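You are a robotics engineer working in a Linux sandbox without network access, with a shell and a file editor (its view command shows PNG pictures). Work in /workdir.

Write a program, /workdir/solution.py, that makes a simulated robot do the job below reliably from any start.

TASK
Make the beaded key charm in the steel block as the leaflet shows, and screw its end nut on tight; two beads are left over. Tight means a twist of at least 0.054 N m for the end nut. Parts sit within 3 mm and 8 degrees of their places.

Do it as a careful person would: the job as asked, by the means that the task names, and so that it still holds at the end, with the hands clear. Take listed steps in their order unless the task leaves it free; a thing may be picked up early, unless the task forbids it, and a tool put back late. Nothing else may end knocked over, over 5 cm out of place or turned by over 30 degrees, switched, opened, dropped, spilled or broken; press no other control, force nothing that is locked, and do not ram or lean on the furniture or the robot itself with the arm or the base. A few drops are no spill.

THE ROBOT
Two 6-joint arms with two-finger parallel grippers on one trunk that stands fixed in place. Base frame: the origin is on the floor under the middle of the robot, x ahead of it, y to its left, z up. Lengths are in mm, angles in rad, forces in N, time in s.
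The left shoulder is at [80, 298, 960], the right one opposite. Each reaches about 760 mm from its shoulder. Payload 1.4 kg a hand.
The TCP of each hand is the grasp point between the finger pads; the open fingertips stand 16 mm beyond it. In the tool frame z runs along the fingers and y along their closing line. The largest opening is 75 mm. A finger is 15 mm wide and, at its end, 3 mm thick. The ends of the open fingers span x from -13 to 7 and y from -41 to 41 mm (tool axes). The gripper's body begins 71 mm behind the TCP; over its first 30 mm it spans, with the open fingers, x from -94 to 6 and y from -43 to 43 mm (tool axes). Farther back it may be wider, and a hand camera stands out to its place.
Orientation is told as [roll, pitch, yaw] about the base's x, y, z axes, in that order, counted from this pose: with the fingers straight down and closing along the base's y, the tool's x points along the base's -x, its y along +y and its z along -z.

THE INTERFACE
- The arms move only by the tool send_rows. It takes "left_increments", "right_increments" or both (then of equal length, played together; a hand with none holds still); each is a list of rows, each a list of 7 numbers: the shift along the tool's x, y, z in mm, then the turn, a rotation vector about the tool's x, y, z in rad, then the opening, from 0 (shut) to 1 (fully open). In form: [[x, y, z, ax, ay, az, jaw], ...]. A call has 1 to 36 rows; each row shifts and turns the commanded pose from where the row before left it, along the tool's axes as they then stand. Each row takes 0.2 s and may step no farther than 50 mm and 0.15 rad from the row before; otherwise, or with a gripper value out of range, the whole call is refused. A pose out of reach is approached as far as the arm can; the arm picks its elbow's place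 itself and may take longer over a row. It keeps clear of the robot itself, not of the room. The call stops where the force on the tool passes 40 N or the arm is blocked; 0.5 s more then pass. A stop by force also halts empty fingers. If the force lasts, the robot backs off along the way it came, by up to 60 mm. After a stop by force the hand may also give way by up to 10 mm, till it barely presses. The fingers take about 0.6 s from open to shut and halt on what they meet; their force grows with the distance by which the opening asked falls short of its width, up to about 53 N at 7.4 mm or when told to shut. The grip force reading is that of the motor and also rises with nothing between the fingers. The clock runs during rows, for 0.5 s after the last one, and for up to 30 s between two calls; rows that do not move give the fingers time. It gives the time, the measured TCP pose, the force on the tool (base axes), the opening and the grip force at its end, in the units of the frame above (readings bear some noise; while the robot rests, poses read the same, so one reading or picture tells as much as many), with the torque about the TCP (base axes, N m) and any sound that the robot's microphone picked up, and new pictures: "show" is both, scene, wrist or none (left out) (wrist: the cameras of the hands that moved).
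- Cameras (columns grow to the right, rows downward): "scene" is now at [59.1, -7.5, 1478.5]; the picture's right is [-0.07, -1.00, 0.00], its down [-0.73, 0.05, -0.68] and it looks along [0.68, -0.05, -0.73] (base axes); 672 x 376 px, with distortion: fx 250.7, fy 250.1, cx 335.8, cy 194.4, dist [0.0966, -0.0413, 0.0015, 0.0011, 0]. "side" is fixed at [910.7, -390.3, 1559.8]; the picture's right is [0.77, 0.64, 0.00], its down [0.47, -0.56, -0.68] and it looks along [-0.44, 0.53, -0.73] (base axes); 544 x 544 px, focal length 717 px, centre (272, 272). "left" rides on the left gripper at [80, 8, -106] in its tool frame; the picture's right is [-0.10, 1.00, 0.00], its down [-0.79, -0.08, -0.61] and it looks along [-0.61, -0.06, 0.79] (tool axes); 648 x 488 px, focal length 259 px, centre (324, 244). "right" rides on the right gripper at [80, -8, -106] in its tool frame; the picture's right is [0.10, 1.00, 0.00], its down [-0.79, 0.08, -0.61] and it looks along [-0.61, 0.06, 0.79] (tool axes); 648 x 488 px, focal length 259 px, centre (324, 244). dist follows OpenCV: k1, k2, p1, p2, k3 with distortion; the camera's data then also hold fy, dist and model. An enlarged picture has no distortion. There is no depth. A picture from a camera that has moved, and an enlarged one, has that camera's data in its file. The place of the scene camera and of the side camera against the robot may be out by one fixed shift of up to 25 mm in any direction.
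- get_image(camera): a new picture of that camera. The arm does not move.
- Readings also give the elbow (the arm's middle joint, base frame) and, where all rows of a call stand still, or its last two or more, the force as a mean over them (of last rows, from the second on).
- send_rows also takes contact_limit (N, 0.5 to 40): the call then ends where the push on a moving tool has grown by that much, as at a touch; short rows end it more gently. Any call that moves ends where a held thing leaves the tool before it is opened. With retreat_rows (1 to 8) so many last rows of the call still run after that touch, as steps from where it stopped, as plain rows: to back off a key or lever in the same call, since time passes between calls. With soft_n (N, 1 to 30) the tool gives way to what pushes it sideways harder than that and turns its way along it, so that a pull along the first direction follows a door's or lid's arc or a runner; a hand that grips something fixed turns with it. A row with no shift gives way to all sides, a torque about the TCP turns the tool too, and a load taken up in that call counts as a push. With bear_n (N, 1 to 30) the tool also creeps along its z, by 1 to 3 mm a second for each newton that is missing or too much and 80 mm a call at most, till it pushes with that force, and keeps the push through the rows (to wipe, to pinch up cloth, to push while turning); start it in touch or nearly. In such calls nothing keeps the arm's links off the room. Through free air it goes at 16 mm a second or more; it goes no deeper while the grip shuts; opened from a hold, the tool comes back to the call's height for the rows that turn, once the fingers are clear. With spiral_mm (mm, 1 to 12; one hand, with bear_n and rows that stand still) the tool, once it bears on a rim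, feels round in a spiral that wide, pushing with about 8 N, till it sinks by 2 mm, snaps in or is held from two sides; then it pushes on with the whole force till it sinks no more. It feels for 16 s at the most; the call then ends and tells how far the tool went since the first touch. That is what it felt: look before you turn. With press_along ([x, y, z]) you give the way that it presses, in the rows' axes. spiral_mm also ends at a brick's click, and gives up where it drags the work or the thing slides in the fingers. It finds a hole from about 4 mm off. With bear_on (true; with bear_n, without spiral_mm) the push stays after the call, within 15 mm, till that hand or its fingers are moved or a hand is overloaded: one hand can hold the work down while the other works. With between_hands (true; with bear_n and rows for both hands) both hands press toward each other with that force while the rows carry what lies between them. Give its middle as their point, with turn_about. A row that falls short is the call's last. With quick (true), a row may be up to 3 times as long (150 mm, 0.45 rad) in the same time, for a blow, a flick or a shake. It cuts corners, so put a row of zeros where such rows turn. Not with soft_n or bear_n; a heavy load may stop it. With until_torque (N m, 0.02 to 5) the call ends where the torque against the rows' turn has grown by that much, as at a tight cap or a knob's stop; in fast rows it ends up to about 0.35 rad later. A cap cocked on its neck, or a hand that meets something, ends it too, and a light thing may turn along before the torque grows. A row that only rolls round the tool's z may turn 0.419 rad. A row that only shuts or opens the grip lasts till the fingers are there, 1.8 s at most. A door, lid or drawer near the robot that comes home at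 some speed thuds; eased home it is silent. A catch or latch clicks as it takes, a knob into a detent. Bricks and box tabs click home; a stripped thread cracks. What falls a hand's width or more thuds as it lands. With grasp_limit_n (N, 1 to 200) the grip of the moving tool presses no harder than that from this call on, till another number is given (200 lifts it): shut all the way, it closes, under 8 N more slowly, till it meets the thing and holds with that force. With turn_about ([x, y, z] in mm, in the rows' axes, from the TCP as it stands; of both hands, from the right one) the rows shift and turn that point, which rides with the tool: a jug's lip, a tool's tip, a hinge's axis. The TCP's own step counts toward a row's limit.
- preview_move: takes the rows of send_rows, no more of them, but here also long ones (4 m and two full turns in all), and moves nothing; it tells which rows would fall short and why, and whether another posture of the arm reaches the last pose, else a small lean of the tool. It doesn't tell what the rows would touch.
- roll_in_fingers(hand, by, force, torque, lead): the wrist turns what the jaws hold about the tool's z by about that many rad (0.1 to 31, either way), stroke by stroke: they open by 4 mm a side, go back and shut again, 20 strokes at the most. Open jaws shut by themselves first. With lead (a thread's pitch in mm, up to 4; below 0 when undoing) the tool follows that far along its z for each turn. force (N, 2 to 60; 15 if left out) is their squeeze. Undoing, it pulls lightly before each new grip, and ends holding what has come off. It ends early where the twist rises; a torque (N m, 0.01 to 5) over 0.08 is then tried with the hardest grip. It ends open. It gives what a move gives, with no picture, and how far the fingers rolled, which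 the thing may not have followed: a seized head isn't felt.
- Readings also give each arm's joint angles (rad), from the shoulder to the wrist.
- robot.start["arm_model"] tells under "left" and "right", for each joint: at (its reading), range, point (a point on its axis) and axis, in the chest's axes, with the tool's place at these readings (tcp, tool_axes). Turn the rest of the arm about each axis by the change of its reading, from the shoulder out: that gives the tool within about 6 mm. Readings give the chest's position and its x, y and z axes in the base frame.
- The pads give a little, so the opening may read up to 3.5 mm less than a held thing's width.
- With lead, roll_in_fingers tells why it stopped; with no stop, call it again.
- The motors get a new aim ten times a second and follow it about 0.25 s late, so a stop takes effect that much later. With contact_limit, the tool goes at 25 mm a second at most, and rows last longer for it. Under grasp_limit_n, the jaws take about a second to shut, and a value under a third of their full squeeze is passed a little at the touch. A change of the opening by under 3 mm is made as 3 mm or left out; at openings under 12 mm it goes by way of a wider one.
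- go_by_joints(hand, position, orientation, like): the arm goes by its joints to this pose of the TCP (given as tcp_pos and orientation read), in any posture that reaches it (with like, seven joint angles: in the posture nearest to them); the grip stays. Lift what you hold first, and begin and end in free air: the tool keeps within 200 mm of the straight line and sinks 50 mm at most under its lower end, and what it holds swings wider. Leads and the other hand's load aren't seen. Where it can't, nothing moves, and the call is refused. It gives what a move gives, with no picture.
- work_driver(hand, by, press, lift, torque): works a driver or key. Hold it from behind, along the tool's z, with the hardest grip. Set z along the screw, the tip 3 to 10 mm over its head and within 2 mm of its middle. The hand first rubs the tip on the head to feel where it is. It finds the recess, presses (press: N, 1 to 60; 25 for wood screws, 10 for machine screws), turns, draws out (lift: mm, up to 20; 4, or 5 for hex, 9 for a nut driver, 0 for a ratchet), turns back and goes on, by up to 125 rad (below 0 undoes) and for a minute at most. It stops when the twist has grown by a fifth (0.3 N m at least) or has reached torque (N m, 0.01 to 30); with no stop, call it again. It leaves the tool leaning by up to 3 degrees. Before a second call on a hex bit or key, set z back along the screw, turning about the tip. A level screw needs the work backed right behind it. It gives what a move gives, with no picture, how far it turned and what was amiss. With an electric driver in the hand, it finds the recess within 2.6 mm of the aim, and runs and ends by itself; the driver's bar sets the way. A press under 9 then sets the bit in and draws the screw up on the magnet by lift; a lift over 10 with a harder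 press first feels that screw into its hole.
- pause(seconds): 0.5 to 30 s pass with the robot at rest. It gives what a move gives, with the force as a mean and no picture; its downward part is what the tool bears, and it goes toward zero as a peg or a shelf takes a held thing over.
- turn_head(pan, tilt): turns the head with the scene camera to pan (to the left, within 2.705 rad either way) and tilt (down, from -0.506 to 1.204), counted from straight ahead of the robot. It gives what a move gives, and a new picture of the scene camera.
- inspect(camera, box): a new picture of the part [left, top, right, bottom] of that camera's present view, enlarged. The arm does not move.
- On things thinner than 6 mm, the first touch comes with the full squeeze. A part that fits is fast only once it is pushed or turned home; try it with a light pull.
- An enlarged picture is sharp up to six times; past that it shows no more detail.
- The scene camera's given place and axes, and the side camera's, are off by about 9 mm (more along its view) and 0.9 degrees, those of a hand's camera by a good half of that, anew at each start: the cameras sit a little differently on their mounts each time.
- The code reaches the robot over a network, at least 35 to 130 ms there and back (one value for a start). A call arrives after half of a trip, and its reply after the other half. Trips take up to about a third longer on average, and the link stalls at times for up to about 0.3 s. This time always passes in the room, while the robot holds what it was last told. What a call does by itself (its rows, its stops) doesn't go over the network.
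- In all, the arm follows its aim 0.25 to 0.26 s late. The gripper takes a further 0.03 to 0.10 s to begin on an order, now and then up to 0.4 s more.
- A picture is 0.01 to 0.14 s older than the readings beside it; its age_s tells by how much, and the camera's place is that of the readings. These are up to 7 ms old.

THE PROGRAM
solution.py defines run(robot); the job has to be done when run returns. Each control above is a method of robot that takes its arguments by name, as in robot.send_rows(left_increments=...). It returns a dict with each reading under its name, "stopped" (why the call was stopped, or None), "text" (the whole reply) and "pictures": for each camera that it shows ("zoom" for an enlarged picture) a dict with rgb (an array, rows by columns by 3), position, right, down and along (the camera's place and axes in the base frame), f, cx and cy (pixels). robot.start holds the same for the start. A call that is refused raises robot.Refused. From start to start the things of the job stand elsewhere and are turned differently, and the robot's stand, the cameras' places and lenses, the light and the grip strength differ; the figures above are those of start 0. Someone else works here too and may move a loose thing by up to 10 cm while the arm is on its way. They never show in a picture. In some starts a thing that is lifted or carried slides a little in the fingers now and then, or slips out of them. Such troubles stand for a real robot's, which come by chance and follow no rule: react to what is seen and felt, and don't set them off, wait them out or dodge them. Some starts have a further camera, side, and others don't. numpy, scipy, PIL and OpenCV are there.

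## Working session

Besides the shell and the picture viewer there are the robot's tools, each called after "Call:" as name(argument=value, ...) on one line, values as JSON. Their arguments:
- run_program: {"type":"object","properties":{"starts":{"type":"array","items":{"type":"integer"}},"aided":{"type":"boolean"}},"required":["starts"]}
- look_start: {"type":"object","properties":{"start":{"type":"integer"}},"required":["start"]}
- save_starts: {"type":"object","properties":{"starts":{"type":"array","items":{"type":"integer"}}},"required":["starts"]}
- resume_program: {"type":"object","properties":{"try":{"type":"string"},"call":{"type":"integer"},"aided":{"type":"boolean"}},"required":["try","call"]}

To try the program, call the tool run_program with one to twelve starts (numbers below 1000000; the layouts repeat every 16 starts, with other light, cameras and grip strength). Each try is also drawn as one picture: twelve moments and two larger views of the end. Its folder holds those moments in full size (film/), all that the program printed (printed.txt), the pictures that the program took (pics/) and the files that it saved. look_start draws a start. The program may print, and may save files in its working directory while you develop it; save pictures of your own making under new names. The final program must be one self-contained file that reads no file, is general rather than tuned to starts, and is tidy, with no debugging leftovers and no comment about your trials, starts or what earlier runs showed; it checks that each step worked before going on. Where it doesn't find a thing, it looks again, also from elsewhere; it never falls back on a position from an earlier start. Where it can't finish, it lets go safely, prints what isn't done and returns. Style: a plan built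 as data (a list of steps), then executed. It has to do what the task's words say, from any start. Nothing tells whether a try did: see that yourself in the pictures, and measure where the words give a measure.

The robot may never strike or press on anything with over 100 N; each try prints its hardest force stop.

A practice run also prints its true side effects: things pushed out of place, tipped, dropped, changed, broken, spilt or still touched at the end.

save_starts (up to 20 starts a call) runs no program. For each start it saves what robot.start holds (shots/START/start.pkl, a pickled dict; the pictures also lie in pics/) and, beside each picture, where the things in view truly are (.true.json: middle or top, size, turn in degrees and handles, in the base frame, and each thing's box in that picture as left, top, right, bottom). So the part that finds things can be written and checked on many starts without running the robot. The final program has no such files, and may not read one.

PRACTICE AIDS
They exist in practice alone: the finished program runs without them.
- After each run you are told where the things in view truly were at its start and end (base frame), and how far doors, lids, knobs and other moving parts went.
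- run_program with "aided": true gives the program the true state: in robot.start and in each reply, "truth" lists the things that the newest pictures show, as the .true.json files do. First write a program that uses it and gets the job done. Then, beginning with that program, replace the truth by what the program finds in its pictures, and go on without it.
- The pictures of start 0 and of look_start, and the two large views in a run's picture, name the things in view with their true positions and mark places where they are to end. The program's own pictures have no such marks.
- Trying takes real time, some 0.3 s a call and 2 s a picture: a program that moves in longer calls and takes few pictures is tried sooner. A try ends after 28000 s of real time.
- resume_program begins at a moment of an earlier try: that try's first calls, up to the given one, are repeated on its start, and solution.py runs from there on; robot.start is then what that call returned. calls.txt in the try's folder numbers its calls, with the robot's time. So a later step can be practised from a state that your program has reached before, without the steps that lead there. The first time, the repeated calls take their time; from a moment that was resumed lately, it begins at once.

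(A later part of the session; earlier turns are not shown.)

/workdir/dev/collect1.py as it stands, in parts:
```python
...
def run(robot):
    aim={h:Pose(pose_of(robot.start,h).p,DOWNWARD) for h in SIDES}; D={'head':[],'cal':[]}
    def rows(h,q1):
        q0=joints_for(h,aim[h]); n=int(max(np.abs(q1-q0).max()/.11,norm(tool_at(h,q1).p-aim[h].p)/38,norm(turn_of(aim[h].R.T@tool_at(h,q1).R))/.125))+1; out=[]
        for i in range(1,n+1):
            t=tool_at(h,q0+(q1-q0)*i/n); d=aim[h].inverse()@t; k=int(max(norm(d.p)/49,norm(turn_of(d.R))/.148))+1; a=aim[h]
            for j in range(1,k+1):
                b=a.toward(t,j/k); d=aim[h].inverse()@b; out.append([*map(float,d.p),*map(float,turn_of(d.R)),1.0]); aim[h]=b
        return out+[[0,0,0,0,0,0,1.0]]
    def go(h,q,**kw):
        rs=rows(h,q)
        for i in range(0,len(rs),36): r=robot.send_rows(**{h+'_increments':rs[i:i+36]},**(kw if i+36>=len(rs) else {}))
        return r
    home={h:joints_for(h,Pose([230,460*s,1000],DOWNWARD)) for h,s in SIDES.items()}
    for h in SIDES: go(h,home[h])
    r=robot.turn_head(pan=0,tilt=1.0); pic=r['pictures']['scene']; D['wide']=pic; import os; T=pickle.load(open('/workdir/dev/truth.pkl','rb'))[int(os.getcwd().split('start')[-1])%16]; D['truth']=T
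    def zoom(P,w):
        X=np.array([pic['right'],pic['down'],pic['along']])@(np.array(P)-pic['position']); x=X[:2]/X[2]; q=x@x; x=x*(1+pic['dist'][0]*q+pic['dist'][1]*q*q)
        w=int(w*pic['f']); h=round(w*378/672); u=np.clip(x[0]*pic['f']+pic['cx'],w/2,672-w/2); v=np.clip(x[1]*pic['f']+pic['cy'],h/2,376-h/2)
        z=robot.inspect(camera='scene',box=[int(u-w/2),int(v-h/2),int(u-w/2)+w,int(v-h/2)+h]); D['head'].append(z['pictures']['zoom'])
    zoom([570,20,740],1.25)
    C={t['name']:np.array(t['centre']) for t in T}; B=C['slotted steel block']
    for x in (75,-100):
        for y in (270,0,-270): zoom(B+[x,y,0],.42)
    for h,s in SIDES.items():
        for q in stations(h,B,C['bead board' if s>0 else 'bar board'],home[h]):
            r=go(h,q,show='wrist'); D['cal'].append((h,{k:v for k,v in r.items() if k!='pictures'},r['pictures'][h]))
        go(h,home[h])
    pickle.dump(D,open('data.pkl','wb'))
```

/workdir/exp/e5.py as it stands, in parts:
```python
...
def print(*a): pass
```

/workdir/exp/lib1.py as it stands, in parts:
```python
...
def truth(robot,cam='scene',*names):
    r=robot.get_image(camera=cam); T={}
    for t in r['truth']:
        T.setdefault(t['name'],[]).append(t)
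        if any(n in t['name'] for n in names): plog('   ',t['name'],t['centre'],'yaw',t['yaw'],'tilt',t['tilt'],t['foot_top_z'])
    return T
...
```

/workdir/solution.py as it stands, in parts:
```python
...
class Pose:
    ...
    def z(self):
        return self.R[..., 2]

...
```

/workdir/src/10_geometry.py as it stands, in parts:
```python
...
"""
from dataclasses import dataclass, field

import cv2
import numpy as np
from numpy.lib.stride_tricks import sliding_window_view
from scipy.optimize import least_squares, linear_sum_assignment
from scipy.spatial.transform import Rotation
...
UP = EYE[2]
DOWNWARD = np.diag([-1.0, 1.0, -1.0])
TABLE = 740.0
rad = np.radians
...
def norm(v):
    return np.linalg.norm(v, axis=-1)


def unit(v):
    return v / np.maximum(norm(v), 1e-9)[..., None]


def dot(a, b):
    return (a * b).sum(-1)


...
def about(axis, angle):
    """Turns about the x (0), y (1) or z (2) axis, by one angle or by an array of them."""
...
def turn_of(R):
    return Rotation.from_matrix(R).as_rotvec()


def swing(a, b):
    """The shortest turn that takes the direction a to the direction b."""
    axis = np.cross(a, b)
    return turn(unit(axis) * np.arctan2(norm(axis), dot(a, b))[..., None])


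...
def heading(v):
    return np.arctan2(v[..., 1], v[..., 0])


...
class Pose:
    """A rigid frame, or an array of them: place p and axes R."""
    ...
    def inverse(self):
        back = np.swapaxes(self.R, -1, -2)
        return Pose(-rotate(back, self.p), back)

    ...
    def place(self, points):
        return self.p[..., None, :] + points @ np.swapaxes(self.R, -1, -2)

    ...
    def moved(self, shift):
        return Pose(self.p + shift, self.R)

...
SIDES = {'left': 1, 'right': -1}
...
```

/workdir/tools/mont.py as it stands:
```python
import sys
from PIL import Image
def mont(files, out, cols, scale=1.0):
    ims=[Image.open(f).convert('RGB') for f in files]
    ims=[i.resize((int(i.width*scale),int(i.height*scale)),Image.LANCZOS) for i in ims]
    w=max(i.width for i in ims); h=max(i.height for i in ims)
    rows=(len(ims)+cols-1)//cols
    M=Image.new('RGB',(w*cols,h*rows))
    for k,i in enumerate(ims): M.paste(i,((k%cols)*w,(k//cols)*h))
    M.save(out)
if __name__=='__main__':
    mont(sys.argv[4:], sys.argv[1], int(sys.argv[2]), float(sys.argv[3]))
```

View /workdir/view/a.png

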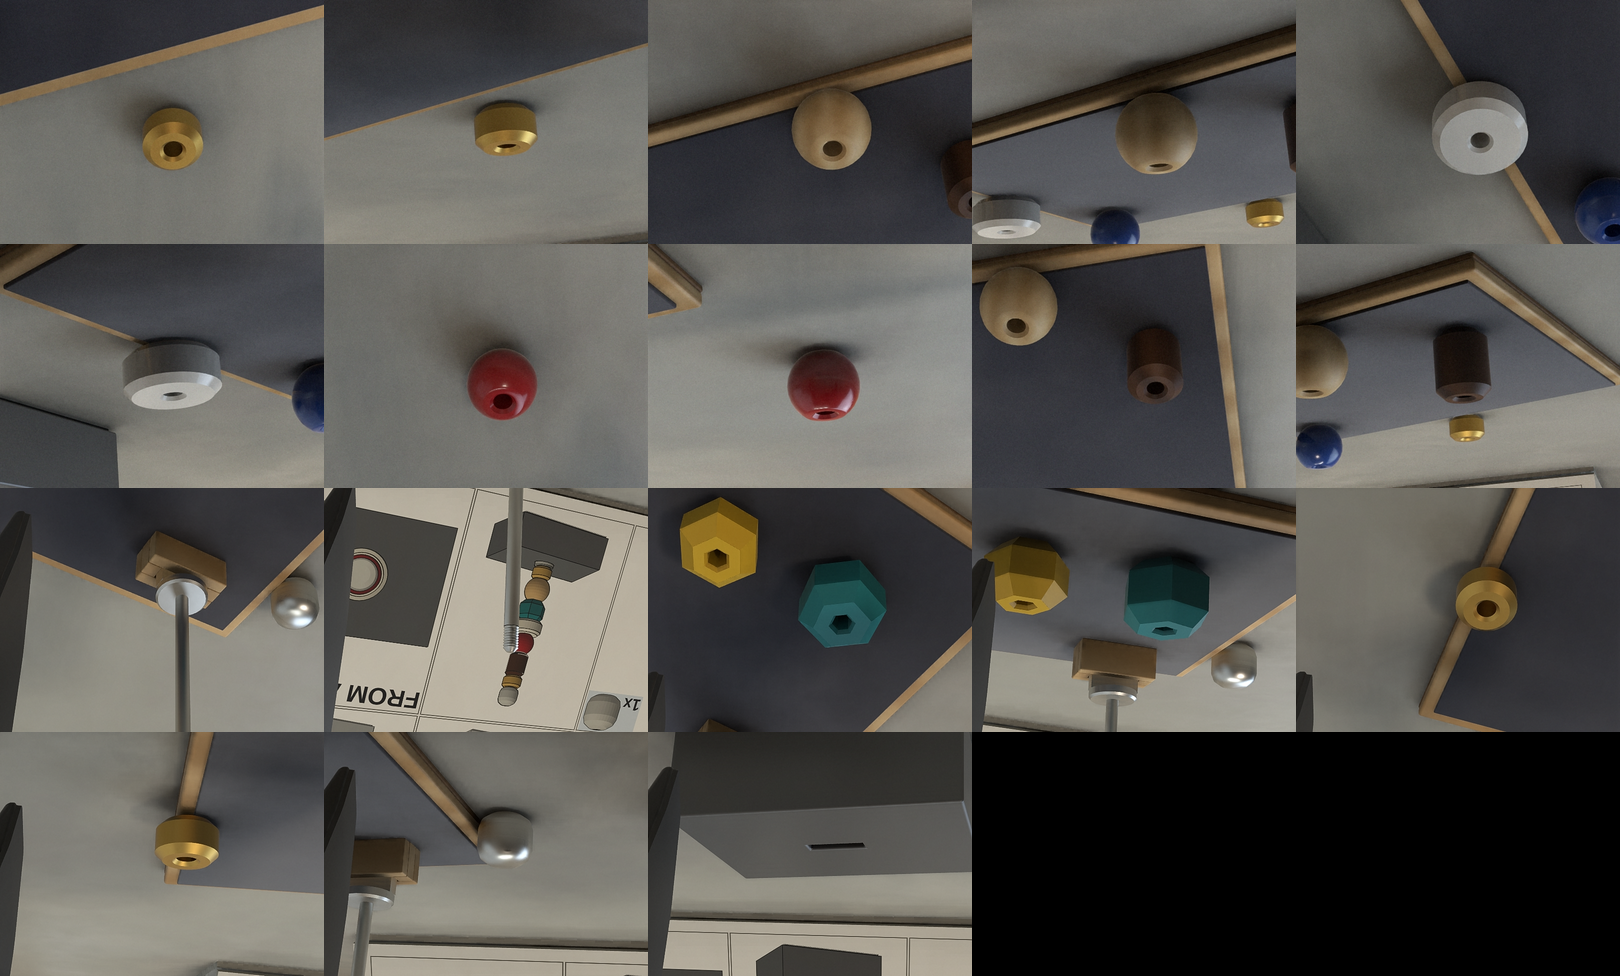

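```bash
cd /workdir && cat > src/20_vision.py <<'E'


# ---------------------------------------------------------------------------------- pictures

CHANNELS = np.array([[1 / 3, 1 / 3, 1 / 3], [0.7, -0.7, 0], [0.35, 0.35, -0.7]], np.float32)
DIRECTIONS = 24
FAINT = 0.06


def sample(image, uv):
    flat = uv.reshape(len(uv), -1, 2).astype(np.float32)
    return cv2.remap(image, flat, None, cv2.INTER_LINEAR).reshape(uv.shape[:-1] + image.shape[2:])


def camera_pose(picture):
    axes = np.array([picture['right'], picture['down'], picture['along']], float).T
    left, _, right = np.linalg.svd(axes)
    return Pose(picture['position'], left @ right)


class View:
    """A picture without distortion, the pose of its camera, and which of its pixels are of use."""

    def __init__(self, rgb, pose, f, centre, free=None):
        self.rgb, self.pose, self.f, self.centre = rgb, pose, f, np.asarray(centre, float)
        self.free = np.ones(rgb.shape[:2], np.float32) if free is None else free

    @classmethod
    def of(cls, picture, pose):
        return cls(picture['rgb'].astype(np.float32), pose, picture['f'], [picture['cx'] - 0.5, picture['cy'] - 0.5])

    def project(self, points):
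        local = self.pose.local(points)
        return self.centre + self.f * local[..., :2] / np.maximum(local[..., 2:], 1)

    def ray(self, uv):
        flat = (uv - self.centre) / self.f
        return np.concatenate([flat, np.ones_like(flat[..., :1])], -1) @ self.pose.R.T

    def on_level(self, uv, height):
        ray = self.ray(uv)
        return self.pose.p + ray * ((height - self.pose.p[2]) / np.minimum(ray[..., 2], -1e-3))[..., None]

    def scale(self, point):
        """Pixels to the mm at that point."""
        return self.f / max(self.pose.local(point)[2], 1.0)

    def shows(self, points):
        return sample(self.free, self.project(np.reshape(points, (-1, 3)))) > 0.5

    def cover(self, solids, margin):
        """Gives up the pixels that these convex things, grown by a margin in mm, take."""
        for solid in solids:
            solid = solid[self.pose.local(solid)[:, 2] > 5]
            if len(solid) > 2:
                outline = cv2.convexHull(np.round(self.project(solid)).astype(np.int32))
                cv2.fillConvexPoly(self.free, outline, 0)
                cv2.polylines(self.free, [outline], True, 0, int(2 * margin * self.scale(solid.mean(0))) + 1)
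        return self

    def patch(self, point, size, scale, R=None):
        """What the camera would show round a point if it faced it, or had the axes R; size in mm."""
        R = swing(self.pose.z, unit(point - self.pose.p)) @ self.pose.R if R is None else R
        pose = Pose(self.pose.p, R)
        local = pose.local(point)
        scale = min(scale, self.scale(point) * 1.3)
        width, height = (np.broadcast_to(size, 2) * scale).astype(int)
        out = View(np.zeros((height, width, 3), np.float32), pose, scale * local[2],
                   np.array([width, height]) / 2 - scale * local[:2])
        uv = self.project(pose.p + 100 * out.ray(np.stack(np.meshgrid(np.arange(width), np.arange(height)), -1)))
        blur = 0.4 * self.scale(point) / scale
        out.rgb = sample(cv2.GaussianBlur(self.rgb, (0, 0), blur) if blur > 0.5 else self.rgb, uv)
        out.free = (sample(self.free, uv) > 0.99).astype(np.float32)
        return out

    @cached_property
    def slopes(self):
        """The picture's gradients along u and v, scaled to the height of a step; and its brightness."""
        image = cv2.GaussianBlur(self.rgb @ CHANNELS.T, (0, 0), 0.8)
        usable = cv2.erode(self.free, np.ones((5, 5)))[..., None]
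        du, dv = (0.4 * usable * cv2.Sobel(image, cv2.CV_32F, *order) for order in ((1, 0), (0, 1)))
        return du, dv, cv2.GaussianBlur(image[..., 0], (0, 0), 3) + 25

    @cached_property
    def evidence(self):
        """How much each pixel speaks for an edge: [any or bright side known, direction, v, u]."""
        du, dv, level = self.slopes
        total = np.sqrt(dot(du, du) + dot(dv, dv)) + 1e-6
        crest = cv2.dilate(total, np.ones((5, 5)))
        ridge = total / (crest + FAINT * level)
        maps = np.empty((2, DIRECTIONS) + total.shape, np.float32)
        for k in range(DIRECTIONS):
            angle = 2 * np.pi * k / DIRECTIONS
            across = du * float(np.cos(angle)) + dv * float(np.sin(angle))
            maps[0, k] = ridge * (norm(across) / total) ** 8
            maps[1, k] = maps[0, k] * np.sign(across[..., 0])
        return (maps - 0.2) * self.free


# ---------------------------------------------------------------------------------- shapes

@dataclass
class Edges:
    """Short pieces of edge. A sided one is brighter to its right; faces tell when it is in sight."""
    ends: np.ndarray
    weight: np.ndarray
    sided: np.ndarray
    faces: np.ndarray

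    def __getitem__(self, index):
        return Edges(self.ends[index], self.weight[index], self.sided[index], self.faces[index])

    @staticmethod
    def along(path, faces, weight=1.0, sided=False, step=1.0):
        """The pieces of a path of points, between faces with these normals (one pair for each leg)."""
        path = np.asarray(path, float)
        lengths = norm(np.diff(path, axis=0))
        marks = np.r_[0, np.cumsum(lengths)]
        at = np.linspace(0, marks[-1], max(int(marks[-1] / step), 1) + 1)
        points = np.stack([np.interp(at, marks, column) for column in path.T], -1)
        legs = np.searchsorted(marks, (at[1:] + at[:-1]) / 2) - 1
        return Edges(np.stack([points[:-1], points[1:]], 1), np.full(len(legs), weight), np.full(len(legs), sided),
                     np.broadcast_to(faces, (len(lengths), 2, 3))[legs])

    @staticmethod
    def joined(many):
        return Edges(*(np.concatenate([getattr(e, name) for e in many]) for name in ('ends', 'weight', 'sided', 'faces')))


@dataclass
class Shape:
    """What can be seen of a thing: the outlines of convex solids, and marks such as creases and holes."""
    solids: list
    marks: list = field(default_factory=list)
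    step: float = 1.0
    dark: bool = False

    @cached_property
    def all_marks(self):
        return Edges.joined(self.marks)

    def edges(self, view, pose):
        """The pieces in sight, with their middles and normals in the picture; the weight goes by length."""
        found = []
        for solid in self.solids:
            ring = cv2.convexHull(view.project(pose.place(solid)).astype(np.float32), returnPoints=False)[:, 0]
            found.append(Edges.along(solid[np.r_[ring, ring[0]]], UP, sided=self.dark, step=self.step))
        if self.marks:
            marks = self.all_marks
            sight = unit(pose.local(view.pose.p) - marks.ends[:, :1])
            found.append(marks[dot(marks.faces, sight).min(1) > 0.12])
        edges = Edges.joined(found)
        uv = view.project(pose.place(edges.ends))
        run = uv[:, 1] - uv[:, 0]
        edges.weight = edges.weight * norm(run) / view.scale(pose.p)
        return edges, uv.mean(1), unit(run[:, ::-1] * [1, -1])


def ring(radius, z, sides=32):
    """A closed polygon about the z axis, clockwise from above; radius is that of its flats."""
    angle = -2 * np.pi * (np.arange(sides + 1) + 0.5) / sides
    reach = radius / np.cos(np.pi / sides) if sides < 16 else radius
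    return np.stack([reach * np.cos(angle), reach * np.sin(angle), np.full(sides + 1, z)], -1)


def rectangle(length, width, z):
    return ring(0.5, z, 4) * [length, width, 1]


def prism(length, width, low, high):
    return np.concatenate([rectangle(length, width, low), rectangle(length, width, high)])


def lathe(profile, sides=32):
    return np.concatenate([ring(radius, z, sides) for radius, z in profile])


def creases(rings, weight, step=1.0):
    """The creases of a solid that is made of these rings, from the bottom up, and has flat ends."""
    rings = np.array(rings)
    walls = unit(np.cross(np.diff(rings, axis=0)[:, :-1], np.diff(rings, axis=1)[:-1]))
    caps = np.broadcast_to(UP, walls.shape[1:])[None]
    normals = np.concatenate([-caps, walls, caps])
    marks = [Edges.along(path, np.stack(normals[k:k + 2], 1), weight, step=step) for k, path in enumerate(rings)]
    if walls.shape[1] < 16:
        marks += [Edges.along(rings[:, k], walls[:, [k - 1, k]], weight, step=step) for k in range(walls.shape[1])]
    return marks


def mouth(path, end, weight=1.5, step=0.7):
    """The rim of a dark opening in the upper (end 1) or lower (-1) face."""
    return Edges.along(path[::end], end * UP, weight, True, step)


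# ---------------------------------------------------------------------------------- finding and fitting

def search(view, shape, poses, reach):
    """Slides the shape across the picture by up to reach mm, in each of the poses.

    Gives the best score for each, and the poses shifted to where they had it.
    """
    pixels = int(reach * view.scale(poses.p[0]))
    padded = np.pad(view.evidence, ((0, 0), (0, 0), (pixels + 1,) * 2, (pixels + 1,) * 2))
    windows = sliding_window_view(padded, (2 * pixels + 1,) * 2, axis=(2, 3))
    limit = np.array(windows.shape[3:1:-1]) - 1
    scores, shifts = np.zeros(len(poses)), np.zeros((len(poses), 3))
    for k in range(len(poses)):
        edges, uv, normal = shape.edges(view, poses[k])
        u, v = np.clip(np.round(uv).astype(int) + 1, 0, limit).T
        direction = np.round(heading(normal) * DIRECTIONS / (2 * np.pi)).astype(int) % DIRECTIONS
        total = np.tensordot(edges.weight.astype(np.float32), windows[edges.sided.astype(int), direction, v, u], 1)
        _, scores[k], _, where = cv2.minMaxLoc(total)
        shifts[k, :2] = (np.array(where) - pixels) / view.scale(poses.p[k])
    return scores, poses.moved(shifts @ view.pose.R.T)


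@dataclass
class Match:
    """Points of a shape and the picture's edges that they belong on."""
    view: View
    points: np.ndarray
    targets: np.ndarray
    normals: np.ndarray
    weight: np.ndarray
    length: float

    def misses(self, pose):
        return dot(self.view.project(pose.place(self.points)) - self.targets, self.normals)

    def support(self, pose):
        """The length of edge, in mm, that the picture bears out."""
        return (self.weight * np.exp(-0.5 * self.misses(pose) ** 2)).sum()


def match(view, shape, pose, reach):
    """For each piece of the shape's edges, the likeliest edge in the picture within reach pixels."""
    edges, uv, normal = shape.edges(view, pose)
    steps = np.arange(-reach - 1, reach + 1.1, 0.5)
    line = uv[:, None] + steps[:, None] * normal[:, None]
    du, dv, level = (sample(image, line) for image in view.slopes)
    across = du * normal[:, None, :1] + dv * normal[:, None, 1:]
    strength = norm(across)
    merit = strength / (strength + FAINT * level + 1e-6) * (strength ** 2 / (dot(du, du) + dot(dv, dv) + 1e-6)) ** 4
    merit[edges.sided[:, None] & (across[..., 0] < 0)] = 0
    before, here, after = strength[:, :-2], strength[:, 1:-1], strength[:, 2:]
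    merit = merit[:, 1:-1] * ((here >= before) & (here > after))
    best = np.arange(len(uv)), (merit * np.exp(-0.5 * (steps[1:-1] / reach) ** 2)).argmax(1)
    offset = steps[1:-1][best[1]] + 0.25 * ((after - before) / np.maximum(2 * here - before - after, 1e-6))[best]
    return Match(view, edges.ends.mean(1), uv + offset[:, None] * normal, normal, edges.weight * merit[best],
                 (edges.weight * sample(view.free, uv)).sum())


def solve(misses, weight, x, spread, noise, rounds=3):
    """Robust least squares in x, which is expected near 0 with the given spread."""
    for _ in range(rounds):
        error = misses(x)
        slope = np.stack([misses(x + 1e-4 * s * e) - error for s, e in zip(spread, np.eye(len(x)))], 1) / 1e-4
        step = np.zeros(len(x))
        for _ in range(4):
            trust = weight / (noise ** 2 + (error + slope @ step) ** 2)
            step = -np.linalg.solve(slope.T @ (trust[:, None] * slope) + np.eye(len(x)),
                                    slope.T @ (trust * error) + x / spread)
        x = x + step * spread
    return x


def fit(sights, poses, spread, reaches=(6, 4, 2.5, 1.5)):
    """Draws shapes onto the edges of pictures. sights are pairs of view and shape; poses(x) has a pose for each."""
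    spread = np.asarray(spread, float)
    x = np.zeros(len(spread))
    for reach in reaches:
        matches = [match(view, shape, pose, reach) for (view, shape), pose in zip(sights, poses(x))]
        weight = np.concatenate([m.weight / (4 * shape.step) for m, (_, shape) in zip(matches, sights)])
        x = solve(lambda x: np.concatenate([m.misses(pose) for m, pose in zip(matches, poses(x))]),
                  weight, x, spread, reach / 3, rounds=1)
    return x, matches
E
python3 - <<'E'
s=open('/workdir/src/10_geometry.py').read()
s=s.replace("from dataclasses import dataclass, field\n","from dataclasses import dataclass, field\nfrom functools import cached_property\n").replace("from scipy.optimize import least_squares, linear_sum_assignment","from scipy.optimize import linear_sum_assignment")
open('/workdir/src/10_geometry.py','w').write(s)
E
cat > dev/lab.py <<'E'
# offline workbench: loads all src parts
import glob,pickle,json,sys,time,os
for _f in sorted(glob.glob('/workdir/src/*.py')): exec(compile(open(_f).read(),_f,'exec'),globals())
np.set_printoptions(precision=2,suppress=True,linewidth=170)
from PIL import Image
def loadpic(path):
    d=json.load(open(path.replace('.png','.json'))); d['rgb']=np.array(Image.open(path).convert('RGB')); return d
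def draw(view,items,zoom=1,label=''):
    im=cv2.resize(np.clip(view.rgb*(0.6+0.4*view.free[...,None]),0,255).astype(np.uint8),None,fx=zoom,fy=zoom,interpolation=cv2.INTER_CUBIC)
    for it in items:
        shape,pose=it[:2]; col=it[2] if len(it)>2 else (0,255,0)
        e,uv,n=shape.edges(view,pose)
        for p,s in zip((uv+.5)*zoom-.5,e.sided): cv2.circle(im,tuple(np.round(p*16).astype(int).tolist()),8,(255,0,255) if s else col,-1,cv2.LINE_AA,4)
    for k,l in enumerate(label.split('\n')): cv2.putText(im,l,(2,11+12*k),0,.38,(255,255,0),1,cv2.LINE_AA)
    return im
def sheet(ims,cols,out='/workdir/view/a.png'):
    h=max(i.shape[0] for i in ims);w=max(i.shape[1] for i in ims); M=np.zeros((h*((len(ims)+cols-1)//cols),w*cols,3),np.uint8)
    for k,i in enumerate(ims): M[k//cols*h:k//cols*h+i.shape[0],k%cols*w:k%cols*w+i.shape[1]]=i
    Image.fromarray(M).save(out)
E
cat runs/019_start0/pics/004_zoom.json; python3 -c "
import numpy,scipy,cv2,sys;print(numpy.__version__,scipy.__version__,cv2.__version__,sys.version)"
```

```text
{"position": [44.0, 0.1, 1460.9], "right": [0.0013, -1.0, 0.0], "down": [-0.8422, -0.0011, -0.5391], "along": [0.5391, 0.0007, -0.8422], "f": 542.6, "cx": 349.2, "cy": 221.4, "age_s": 0.04}2.3.5 1.16.1 4.12.0 3.13.15 (main, Aug  5 2026, 12:25:43) [GCC 15.3.0]
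```

```bash
cd /workdir && cat > src/30_things.py <<'E'


# ---------------------------------------------------------------------------------- the things of the job

BLOCK_SIZE, BOARD_SIZE = (80.0, 60.0, 28.0), (150.0, 130.0, 6.0)
SLOT = mouth(rectangle(16, 4.5, BLOCK_SIZE[2]), 1, 1.0, 2.0)
BLOCK = Shape([prism(*BLOCK_SIZE[:2], 0, BLOCK_SIZE[2])],
              creases([rectangle(*BLOCK_SIZE[:2], z) for z in (0, BLOCK_SIZE[2])], 1.0, 4.0) + [SLOT], 4.0)
BLOCK_TOP = Shape([rectangle(*BLOCK_SIZE)], [SLOT], 5.0)
BOARD = Shape([prism(142, 122, BOARD_SIZE[2] - 1, BOARD_SIZE[2])], step=6.0, dark=True)


def on_table(x, y, yaw):
    return Pose([x, y, TABLE], about(2, yaw))


def slid(pose, step):
    """A pose shifted by step[:2] on the table and turned by step[2] about the vertical."""
    return Pose(pose.p + [step[0], step[1], 0], about(2, step[2]) @ pose.R)
E
cat > src/40_survey.py <<'E'


# ---------------------------------------------------------------------------------- the survey

PLAN_AXES = about(2, np.pi / 2) @ DOWNWARD


def find_flat(view, top, shape, height, middle, taken):
    """The pose of the block or a board, from its top face, in a picture of the table; None if not there."""
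    plan = view.patch(np.r_[middle[:2], TABLE + height], (1100, 700), 0.45, PLAN_AXES).cover(taken, 4)
    scores, poses = search(plan, top, Pose(np.r_[middle[:2], TABLE], about(2, rad(np.arange(0, 180, 4)))), 480)
    start = poses[scores.argmax()]
    x, (found,) = fit([(view, shape)], lambda x: [slid(start, x)], (5, 5, 0.1), (4, 2.5, 1.5))
    return slid(start, x) if found.support(slid(start, x)) > 0.35 * found.length else None


def find_landmarks(view, middle):
    """The block and both boards, as pairs of shape and pose; None unless all three are there."""
    found = []
    for top, shape, size in ((BOARD, BOARD, BOARD_SIZE), (BOARD, BOARD, BOARD_SIZE), (BLOCK_TOP, BLOCK, BLOCK_SIZE)):
        pose = find_flat(view, top, shape, size[2], middle, [p.place(prism(*BOARD_SIZE[:2], 0, 6)) for _, p in found])
        if pose is None:
            return None
        found.append((shape, pose))
    return found[::-1]
E
cat > /tmp/t1.py <<'E'
exec(open('/workdir/dev/lab.py').read())
ims=[]
for f in sorted(glob.glob('/workdir/runs/019_*/pics/004_zoom.png')):
    p=loadpic(f); v=View.of(p,camera_pose(p)); t=time.time(); L=find_landmarks(v,np.array([500,20,740.]))
    if L is None: print(f,None); continue
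    print(f[14:26],'%.1f'%(time.time()-t),[(*np.round(q.p[:2]).tolist(),round(np.degrees(heading(q.R[:,0]))),round(float(match(v,s,q,1.5).support(q)/match(v,s,q,1.5).length),2)) for s,q in L])
    ims.append(draw(v.patch(L[0][1].p,(620,260),.8),L))
sheet(ims,3)
E
python3 /tmp/t1.py
```

```text
019_start0/p 1.2 [(518.0, 71.0, 90, 0.68), (490.0, 248.0, 95, 0.76), (497.0, -109.0, 90, 0.79)]
019_start1/p 1.0 [(566.0, -39.0, 90, 0.71), (582.0, 147.0, 82, 0.86), (546.0, -222.0, 85, 0.85)]
019_start10/ 1.0 [(451.0, 9.0, 90, 0.69), (439.0, 198.0, 93, 0.81), (432.0, -175.0, 90, 0.79)]
019_start11/ 1.0 [(567.0, 100.0, 89, 0.61), (534.0, 282.0, 92, 0.59), (544.0, -79.0, 89, 0.8)]
019_start12/ 1.1 [(524.0, 81.0, 91, 0.63), (503.0, 260.0, 90, 0.84), (505.0, -101.0, 90, 0.89)]
019_start14/ 1.0 [(565.0, 3.0, 90, 0.71), (557.0, -175.0, 85, 0.85), (526.0, 192.0, 91, 0.9)]
019_start2/p 1.0 [(586.0, -16.0, 90, 0.58), (531.0, 171.0, 99, 0.83), (562.0, -198.0, 88, 0.68)]
019_start3/p 1.0 [(509.0, -27.0, 89, 0.63), (487.0, -211.0, 90, 0.58), (487.0, 159.0, 90, 0.53)]
019_start4/p 1.1 [(460.0, 7.0, 90, 0.7), (440.0, -178.0, 90, 0.72), (426.0, 198.0, 93, 0.89)]
019_start5/p 1.0 [(534.0, 93.0, 92, 0.62), (517.0, -96.0, 92, 0.48), (507.0, 278.0, 92, 0.52)]
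019_start6/p 1.1 [(521.0, -10.0, 90, 0.64), (513.0, -186.0, 91, 0.52), (451.0, 180.0, 105, 0.51)]
019_start7/p 1.0 [(507.0, -19.0, 90, 0.72), (486.0, 163.0, 90, 0.85), (486.0, -201.0, 90, 0.87)]
```

View /workdir/view/a.png

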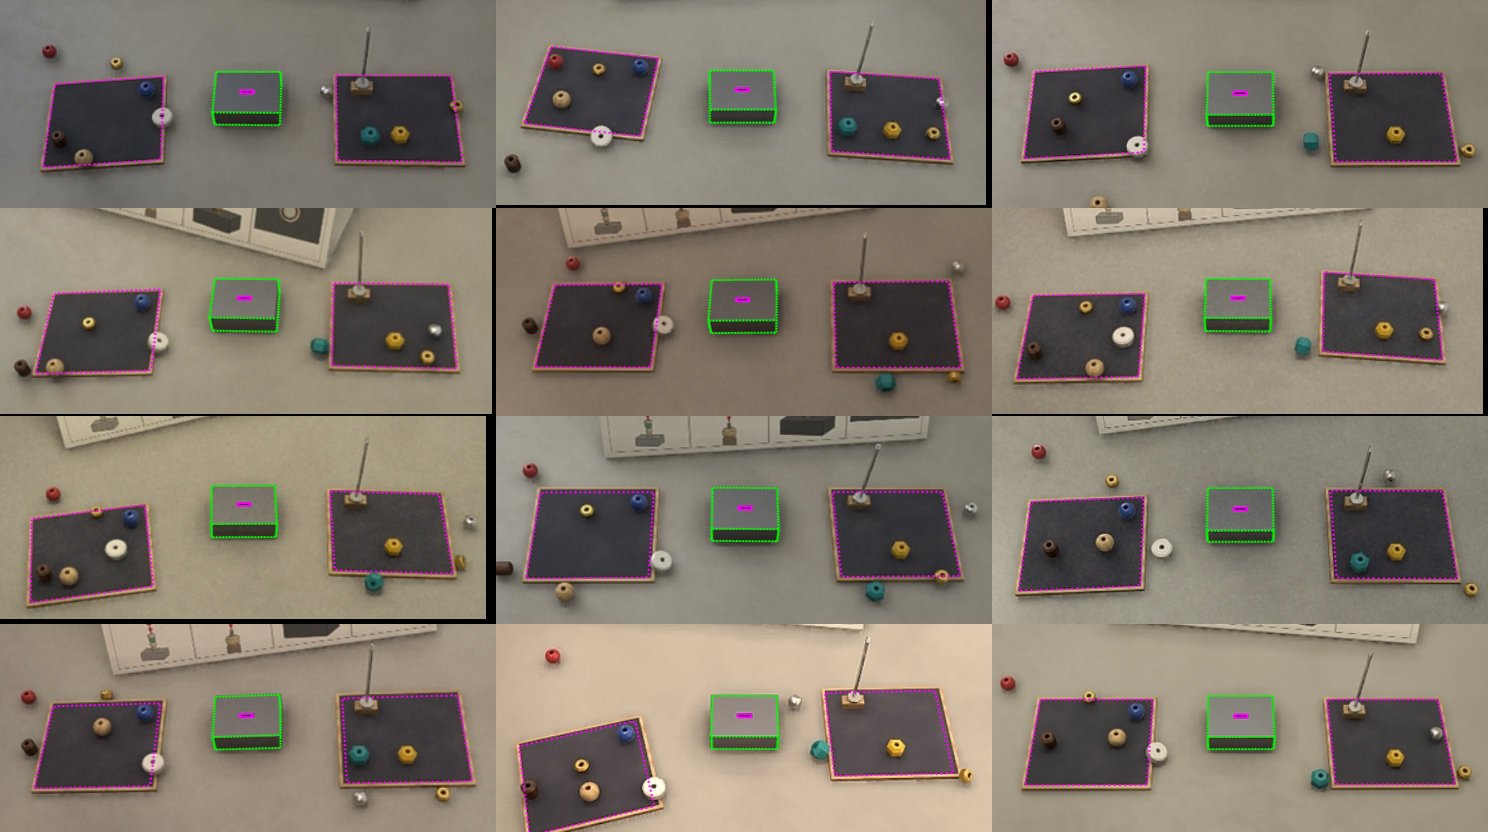

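```bash
cd /workdir && python3 - <<'E'
s=open('/workdir/src/40_survey.py').read()
a=s.index('def find_flat'); 
s=s[:a]+'''def find_flat(view, top, shape, height, middle, taken):
    """The pose of the block or a board, from its top face, in a picture of the table; None if not there."""
    plan = view.patch(np.r_[middle[:2], TABLE + height], (1100, 700), 0.35, PLAN_AXES).cover(taken, 4)
    scores, poses = search(plan, top, Pose(np.r_[middle[:2], TABLE], about(2, rad(np.arange(0, 180, 4)))), 480)
    start = poses[scores.argmax()]
    sight = unit(start.p - view.pose.p)
    x, (found,) = fit([(view, shape)], lambda x: [slid(start, x).moved(x[3] * sight)], (5, 5, 0.1, 40), (5, 4, 2.5, 1.5))
    seen = found.support(slid(start, x).moved(x[3] * sight)) > 0.4 * found.length
    return (slid(start, x), found) if seen else None


def find_landmarks(view, middle):
    """The block and both boards: shape, pose and match of each. None unless all three are there."""
    found = []
    for top, shape, size in ((BOARD, BOARD, BOARD_SIZE), (BOARD, BOARD, BOARD_SIZE), (BLOCK_TOP, BLOCK, BLOCK_SIZE)):
        flat = find_flat(view, top, shape, size[2], middle, [f[1].place(prism(*BOARD_SIZE[:2], 0, 6)) for f in found])
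        if flat is None:
            return None
        found.append((shape, *flat))
    return found[::-1]
'''
open('/workdir/src/40_survey.py','w').write(s)
s=open('/workdir/dev/collect1.py').read()
s=s.replace("import os; T=pickle.load(open('/workdir/dev/truth.pkl','rb'))[int(os.getcwd().split('start')[-1])%16]; D['truth']=T","D['truth']=[]")
s=s.replace("D['head'].append(z['pictures']['zoom'])","D['head'].append(z['pictures']['zoom']); D['truth']+=z.get('truth',[])")
s=s.replace("C={t['name']:np.array(t['centre']) for t in T}; B=C['slotted steel block']","Lm=find_landmarks(View.of(D['head'][0],camera_pose(pic)),np.array([500,20,740.])); B=Lm[0][1].p+[0,0,14]; bs=sorted([l[1].p for l in Lm[1:]],key=lambda p:p[1]); C={'bar board':bs[0],'bead board':bs[1]}")
s=s.replace("D['cal'].append(","D['truth']+=r.get('truth',[]); D['cal'].append(")
open('/workdir/dev/collect1.py','w').write(s)
E
sed -i 's/for s,q in L\])/for s,q,m in L])/; s/round(float(match(v,s,q,1.5).support(q)\/match(v,s,q,1.5).length),2)/round(float(m.weight.sum()\/m.length),2)/; /ims.append/d; /^sheet/d' /tmp/t1.py; python3 /tmp/t1.py; cat src/*.py dev/collect1.py > solution.py
```

```text
019_start0/p 0.8 [(518.0, 72.0, 90, 0.77), (490.0, 248.0, 95, 0.83), (496.0, -108.0, 90, 0.88)]
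019_start1/p 0.7 [(566.0, -39.0, 90, 0.77), (582.0, 147.0, 82, 0.87), (546.0, -222.0, 85, 0.87)]
019_start10/ 0.7 [(451.0, 9.0, 90, 0.72), (439.0, 198.0, 93, 0.86), (432.0, -175.0, 90, 0.92)]
019_start11/ 0.7 [(567.0, 100.0, 89, 0.69), (534.0, 282.0, 91, 0.82), (544.0, -79.0, 89, 0.9)]
019_start12/ 0.7 [(524.0, 81.0, 90, 0.73), (503.0, 260.0, 90, 0.87), (505.0, -101.0, 90, 0.9)]
019_start14/ 0.7 [(565.0, 3.0, 90, 0.77), (557.0, -175.0, 85, 0.87), (526.0, 192.0, 91, 0.91)]
019_start2/p 0.7 [(586.0, -16.0, 90, 0.77), (531.0, 171.0, 99, 0.89), (563.0, -198.0, 87, 0.86)]
019_start3/p 0.7 [(509.0, -27.0, 90, 0.72), (489.0, -211.0, 90, 0.86), (489.0, 158.0, 90, 0.91)]
019_start4/p 0.7 [(460.0, 7.0, 90, 0.74), (427.0, 198.0, 93, 0.94), (440.0, -177.0, 90, 0.92)]
019_start5/p 0.8 [(535.0, 92.0, 92, 0.77), (508.0, 277.0, 92, 0.86), (519.0, -95.0, 92, 0.9)]
019_start6/p 0.7 [(521.0, -9.0, 90, 0.78), (453.0, 177.0, 105, 0.85), (514.0, -189.0, 91, 0.91)]
019_start7/p 0.7 [(507.0, -19.0, 90, 0.76), (487.0, -201.0, 90, 0.91), (486.0, 163.0, 90, 0.89)]
```

Call:
run_program(starts=[3], aided=true)

```text
start 3: the program ran to its end; ended at 50 s after 24 calls; force stops 0; side effects: none; picture: runs/020_start3/film.png
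truly, at the start (base frame, mm): charm bar middle [477.0, -172.0, 810.0], turned -90.0 degrees; brass spacer bead middle [467.0, 157.0, 751.0], turned -163.0 degrees; round birch bead middle [362.0, 172.0, 749.0], turned 108.0 degrees; teal faceted bead middle [361.0, -179.0, 748.0], turned 47.0 degrees; white disc bead middle [400.0, 66.0, 749.0], turned -178.0 degrees; round red bead middle [529.0, 234.0, 748.0], turned -146.0 degrees; walnut barrel bead middle [393.0, 246.0, 748.0], turned -178.0 degrees; brass spacer bead middle [378.0, -258.0, 751.0], turned 113.0 degrees; end nut middle [472.0, -311.0, 747.0], turned -70.0 degrees; yellow faceted bead middle [412.0, -214.0, 753.0], turned -90.0 degrees; bar board middle [442.0, -212.0, 748.0], turned -90.0 degrees; slotted steel block middle [462.0, -32.0, 754.0], turned -90.0 degrees; round blue bead middle [478.0, 96.0, 754.0], turned -90.0 degrees; bead board middle [442.0, 148.0, 743.0], turned -90.0 degrees; leaflet middle [664.0, -58.0, 873.0], turned -85.0 degrees
truly, at the end (base frame, mm): charm bar middle [477.0, -172.0, 810.0], turned -90.0 degrees; brass spacer bead middle [467.0, 157.0, 751.0], turned -163.0 degrees; round birch bead middle [362.0, 172.0, 749.0], turned 108.0 degrees; teal faceted bead middle [361.0, -179.0, 748.0], turned 47.0 degrees; white disc bead middle [400.0, 66.0, 749.0], turned -178.0 degrees; round red bead middle [529.0, 234.0, 748.0], turned -146.0 degrees; walnut barrel bead middle [393.0, 246.0, 748.0], turned -178.0 degrees; brass spacer bead middle [378.0, -258.0, 751.0], turned 113.0 degrees; end nut middle [472.0, -311.0, 747.0], turned -70.0 degrees; yellow faceted bead middle [412.0, -214.0, 753.0], turned -90.0 degrees; bar board middle [442.0, -212.0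, 748.0], turned -90.0 degrees
```

Call:
run_program(starts=[5,6,11,12], aided=true)

```text
start 5: the program ran to its end; ended at 47 s after 24 calls; force stops 0; side effects: none; picture: runs/021_start5/film.png
truly, at the start (base frame, mm): charm bar middle [527.0, -72.0, 810.0], turned -90.0 degrees; brass spacer bead middle [563.0, 250.0, 748.0], turned 119.0 degrees; round birch bead middle [509.0, 246.0, 755.0], turned 7.0 degrees; teal faceted bead middle [462.0, -60.0, 754.0], turned -90.0 degrees; white disc bead middle [458.0, 178.0, 751.0], turned -105.0 degrees; round red bead middle [562.0, 352.0, 748.0], turned 34.0 degrees; walnut barrel bead middle [485.0, 334.0, 750.0], turned 91.0 degrees; brass spacer bead middle [415.0, -149.0, 745.0], turned 95.0 degrees; end nut middle [410.0, -59.0, 747.0], turned 104.0 degrees; yellow faceted bead middle [462.0, -114.0, 753.0], turned -90.0 degrees; bead board middle [492.0, 248.0, 743.0], turned -90.0 degrees; bar board middle [492.0, -112.0, 748.0], turned -90.0 degrees
truly, at the end (base frame, mm): charm bar middle [527.0, -72.0, 810.0], turned -90.0 degrees; brass spacer bead middle [563.0, 250.0, 748.0], turned 119.0 degrees; round birch bead middle [509.0, 246.0, 755.0], turned 7.0 degrees; teal faceted bead middle [462.0, -60.0, 754.0], turned -90.0 degrees; white disc bead middle [458.0, 178.0, 751.0], turned -105.0 degrees; round red bead middle [562.0, 352.0, 748.0], turned 34.0 degrees; walnut barrel bead middle [485.0, 334.0, 750.0], turned 91.0 degrees; brass spacer bead middle [415.0, -149.0, 745.0], turned 95.0 degrees; end nut middle [410.0, -59.0, 747.0], turned 104.0 degrees; bead board middle [492.0, 248.0, 743.0], turned -90.0 degrees

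start 6: the program ran to its end; ended at 47 s after 24 calls; force stops 0; side effects: none; picture: runs/021_start6/film.png
truly, at the start (base frame, mm): charm bar middle [541.0, -113.0, 810.0], turned -88.0 degrees; brass spacer bead middle [451.0, 202.0, 751.0], turned -79.0 degrees; round birch bead middle [417.0, 188.0, 755.0], turned -74.0 degrees; teal faceted bead middle [475.0, -70.0, 750.0], turned 116.0 degrees; white disc bead middle [423.0, 118.0, 751.0], turned -18.0 degrees; round red bead middle [616.0, 262.0, 748.0], turned -9.0 degrees; walnut barrel bead middle [418.0, 254.0, 756.0], turned -31.0 degrees; brass spacer bead middle [444.0, -234.0, 748.0], turned -58.0 degrees; end nut middle [547.0, -43.0, 747.0], turned 145.0 degrees; bead board middle [445.0, 197.0, 743.0], turned -74.0 degrees; round blue bead middle [494.0, 156.0, 754.0], turned -74.0 degrees; slotted steel block middle [512.0, 18.0, 754.0], turned -90.0 degrees; yellow faceted bead middle [477.0, -157.0, 753.0], turned -88.0 degrees; bar board middle [507.0, -154.0, 748.0], turned -88.0 degrees
truly, at the end (base frame, mm): charm bar middle [541.0, -113.0, 810.0], turned -88.0 degrees; brass spacer bead middle [451.0, 202.0, 751.0], turned -79.0 degrees; round birch bead middle [417.0, 188.0, 755.0], turned -74.0 degrees; teal faceted bead middle [475.0, -70.0, 750.0], turned 116.0 degrees; white disc bead middle [423.0, 118.0, 751.0], turned -18.0 degrees; round red bead middle [616.0, 262.0, 748.0], turned -9.0 degrees; walnut barrel bead middle [418.0, 254.0, 756.0], turned -31.0 degrees; brass spacer bead middle [444.0, -234.0, 748.0], turned -58.0 degrees; end nut middle [547.0, -43.0, 747.0], turned 145.0 degrees; bead board middle [445.0, 197.0, 743.0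], turned -74.0 degrees

start 11: the program ran to its end; ended at 45 s after 24 calls; force stops 0; side effects: none; picture: runs/021_start11/film.png
truly, at the start (base frame, mm): charm bar middle [577.0, -22.0, 810.0], turned -90.0 degrees; brass spacer bead middle [531.0, 315.0, 751.0], turned 45.0 degrees; round birch bead middle [463.0, 341.0, 755.0], turned -171.0 degrees; teal faceted bead middle [505.0, 24.0, 750.0], turned -150.0 degrees; white disc bead middle [506.0, 221.0, 750.0], turned 136.0 degrees; round red bead middle [549.0, 408.0, 748.0], turned -2.0 degrees; walnut barrel bead middle [464.0, 385.0, 750.0], turned -43.0 degrees; brass spacer bead middle [491.0, -100.0, 751.0], turned -64.0 degrees; end nut middle [527.0, -110.0, 753.0], turned 161.0 degrees; bead board middle [525.0, 302.0, 743.0], turned -87.0 degrees; round blue bead middle [564.0, 251.0, 754.0], turned -87.0 degrees; slotted steel block middle [562.0, 118.0, 754.0], turned -90.0 degrees; yellow faceted bead middle [512.0, -64.0, 753.0], turned -90.0 degrees
truly, at the end (base frame, mm): charm bar middle [577.0, -22.0, 810.0], turned -90.0 degrees; brass spacer bead middle [531.0, 315.0, 751.0], turned 45.0 degrees; round birch bead middle [463.0, 341.0, 755.0], turned -171.0 degrees; teal faceted bead middle [505.0, 24.0, 750.0], turned -150.0 degrees; white disc bead middle [506.0, 221.0, 750.0], turned 136.0 degrees; round red bead middle [549.0, 408.0, 748.0], turned -2.0 degrees; walnut barrel bead middle [464.0, 385.0, 750.0], turned -43.0 degrees; brass spacer bead middle [491.0, -100.0, 751.0], turned -64.0 degrees; end nut middle [527.0, -110.0, 753.0], turned 161.0 degrees; bead board middle [525.0, 302.0, 743.0], turned -87.0 degrees

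start 12: the program ran to its end; ended at 50 s after 24 calls; force stops 0; side effects: none; picture: runs/021_start12/film.png
truly, at the start (base frame, mm): charm bar middle [527.0, -72.0, 810.0], turned -90.0 degrees; brass spacer bead middle [543.0, 230.0, 751.0], turned -128.0 degrees; round birch bead middle [469.0, 240.0, 755.0], turned -81.0 degrees; teal faceted bead middle [409.0, -96.0, 750.0], turned -84.0 degrees; white disc bead middle [487.0, 167.0, 749.0], turned -48.0 degrees; round red bead middle [585.0, 300.0, 748.0], turned 165.0 degrees; walnut barrel bead middle [487.0, 336.0, 750.0], turned 161.0 degrees; brass spacer bead middle [417.0, -173.0, 748.0], turned 93.0 degrees; end nut middle [572.0, -196.0, 747.0], turned -70.0 degrees; yellow faceted bead middle [462.0, -114.0, 753.0], turned -90.0 degrees; bar board middle [492.0, -112.0, 748.0], turned -90.0 degrees; bead board middle [492.0, 248.0, 743.0], turned -90.0 degrees
truly, at the end (base frame, mm): charm bar middle [527.0, -72.0, 810.0], turned -90.0 degrees; brass spacer bead middle [543.0, 230.0, 751.0], turned -128.0 degrees; round birch bead middle [469.0, 240.0, 755.0], turned -81.0 degrees; teal faceted bead middle [409.0, -96.0, 750.0], turned -84.0 degrees; white disc bead middle [487.0, 167.0, 749.0], turned -48.0 degrees; round red bead middle [585.0, 300.0, 748.0], turned 165.0 degrees; walnut barrel bead middle [487.0, 336.0, 750.0], turned 161.0 degrees; brass spacer bead middle [417.0, -173.0, 748.0], turned 93.0 degrees; end nut middle [572.0, -196.0, 747.0], turned -70.0 degrees; bead board middle [492.0, 248.0, 743.0], turned -90.0 degrees
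```

```bash
cd /workdir && python3 tools/mont.py view/a.png 4 .55 $(ls runs/020_start3/pics/*left.png | tail -6) $(ls runs/020_start3/pics/*right.png | tail -6)
```

```text
(no output)
```

View /workdir/view/a.png

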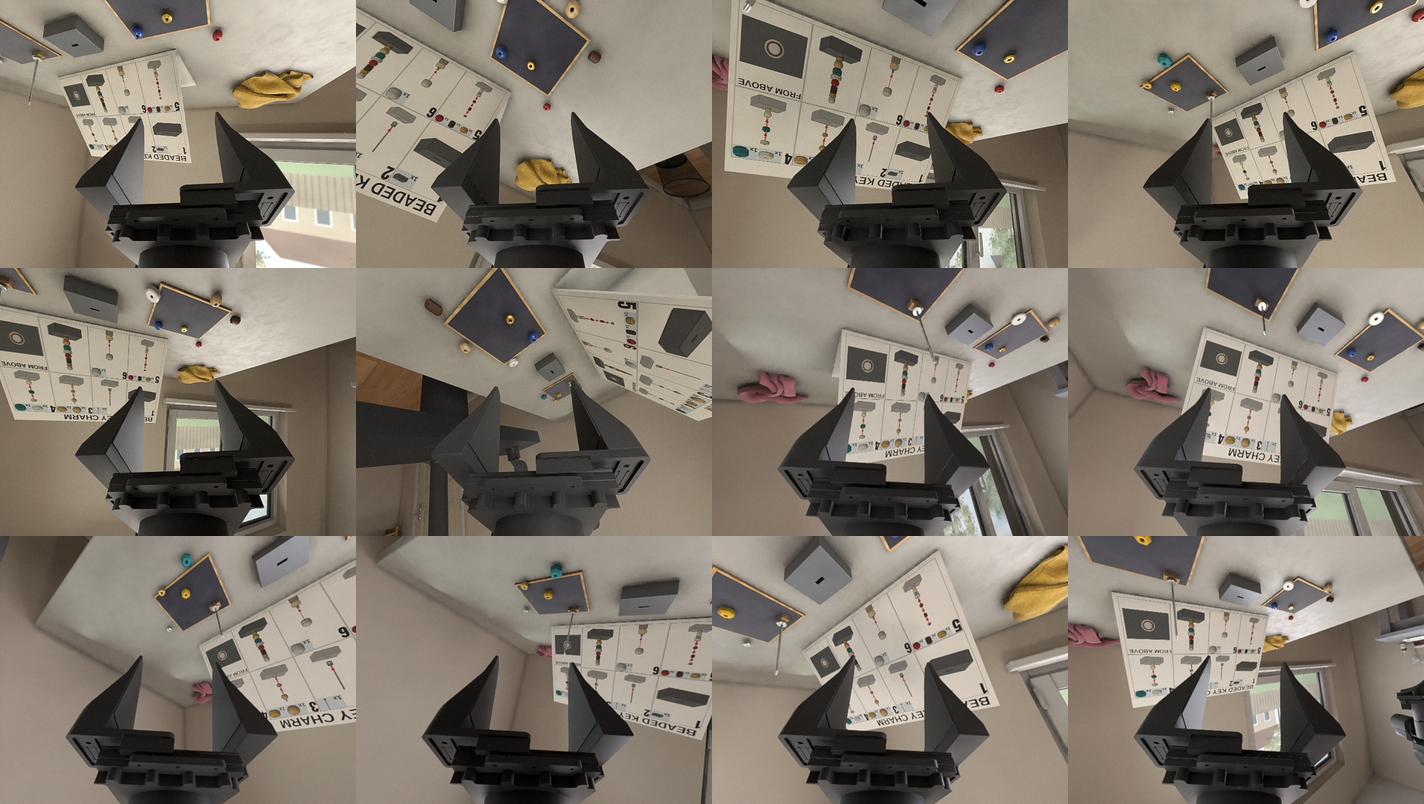

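```bash
cd /workdir && cat >> dev/lab.py <<'E'
def pose_of(r,h):
    o=r[h+'_orientation']; return Pose(r[h+'_tcp_pos'],about(2,o[2])@about(1,o[1])@about(0,o[0])@DOWNWARD)
E
cat > /tmp/t2.py <<'E'
exec(open('/workdir/dev/lab.py').read())
D=pickle.load(open('/workdir/runs/020_start3/data.pkl','rb'))
ims=[]
for h in SIDES:
    S=[(r,p) for hh,r,p in D['cal'] if hh==h]
    for r,p in S[:2]: m=pose_of(r,h).inverse()@camera_pose(p); print(m.p,turn_of(m.R),r[h+'_opening'])
    im=np.max([p['rgb'] for r,p in S],0)
    ims.append(cv2.resize(im[195:345,200:450],None,fx=3,fy=3,interpolation=cv2.INTER_CUBIC))
L=pickle.load(open('/workdir/runs/007_start2/log.pkl','rb'))
Z=[p['rgb'] for e in L for n,p in e.get('pics',[]) if n=='zoom' and p['rgb'].shape[0]==488]
ims+=Z[:2]
sheet(ims,2)
E
python3 /tmp/t2.py
```

```text
[  79.83    8.06 -105.  ] [-0.5  -0.55  1.6 ] 75.0
[  79.29    7.58 -105.54] [-0.5  -0.55  1.6 ] 75.0
[  79.61   -6.61 -106.07] [-0.53 -0.48  1.42] 75.0
[  79.77   -7.03 -106.46] [-0.53 -0.48  1.42] 75.0
```

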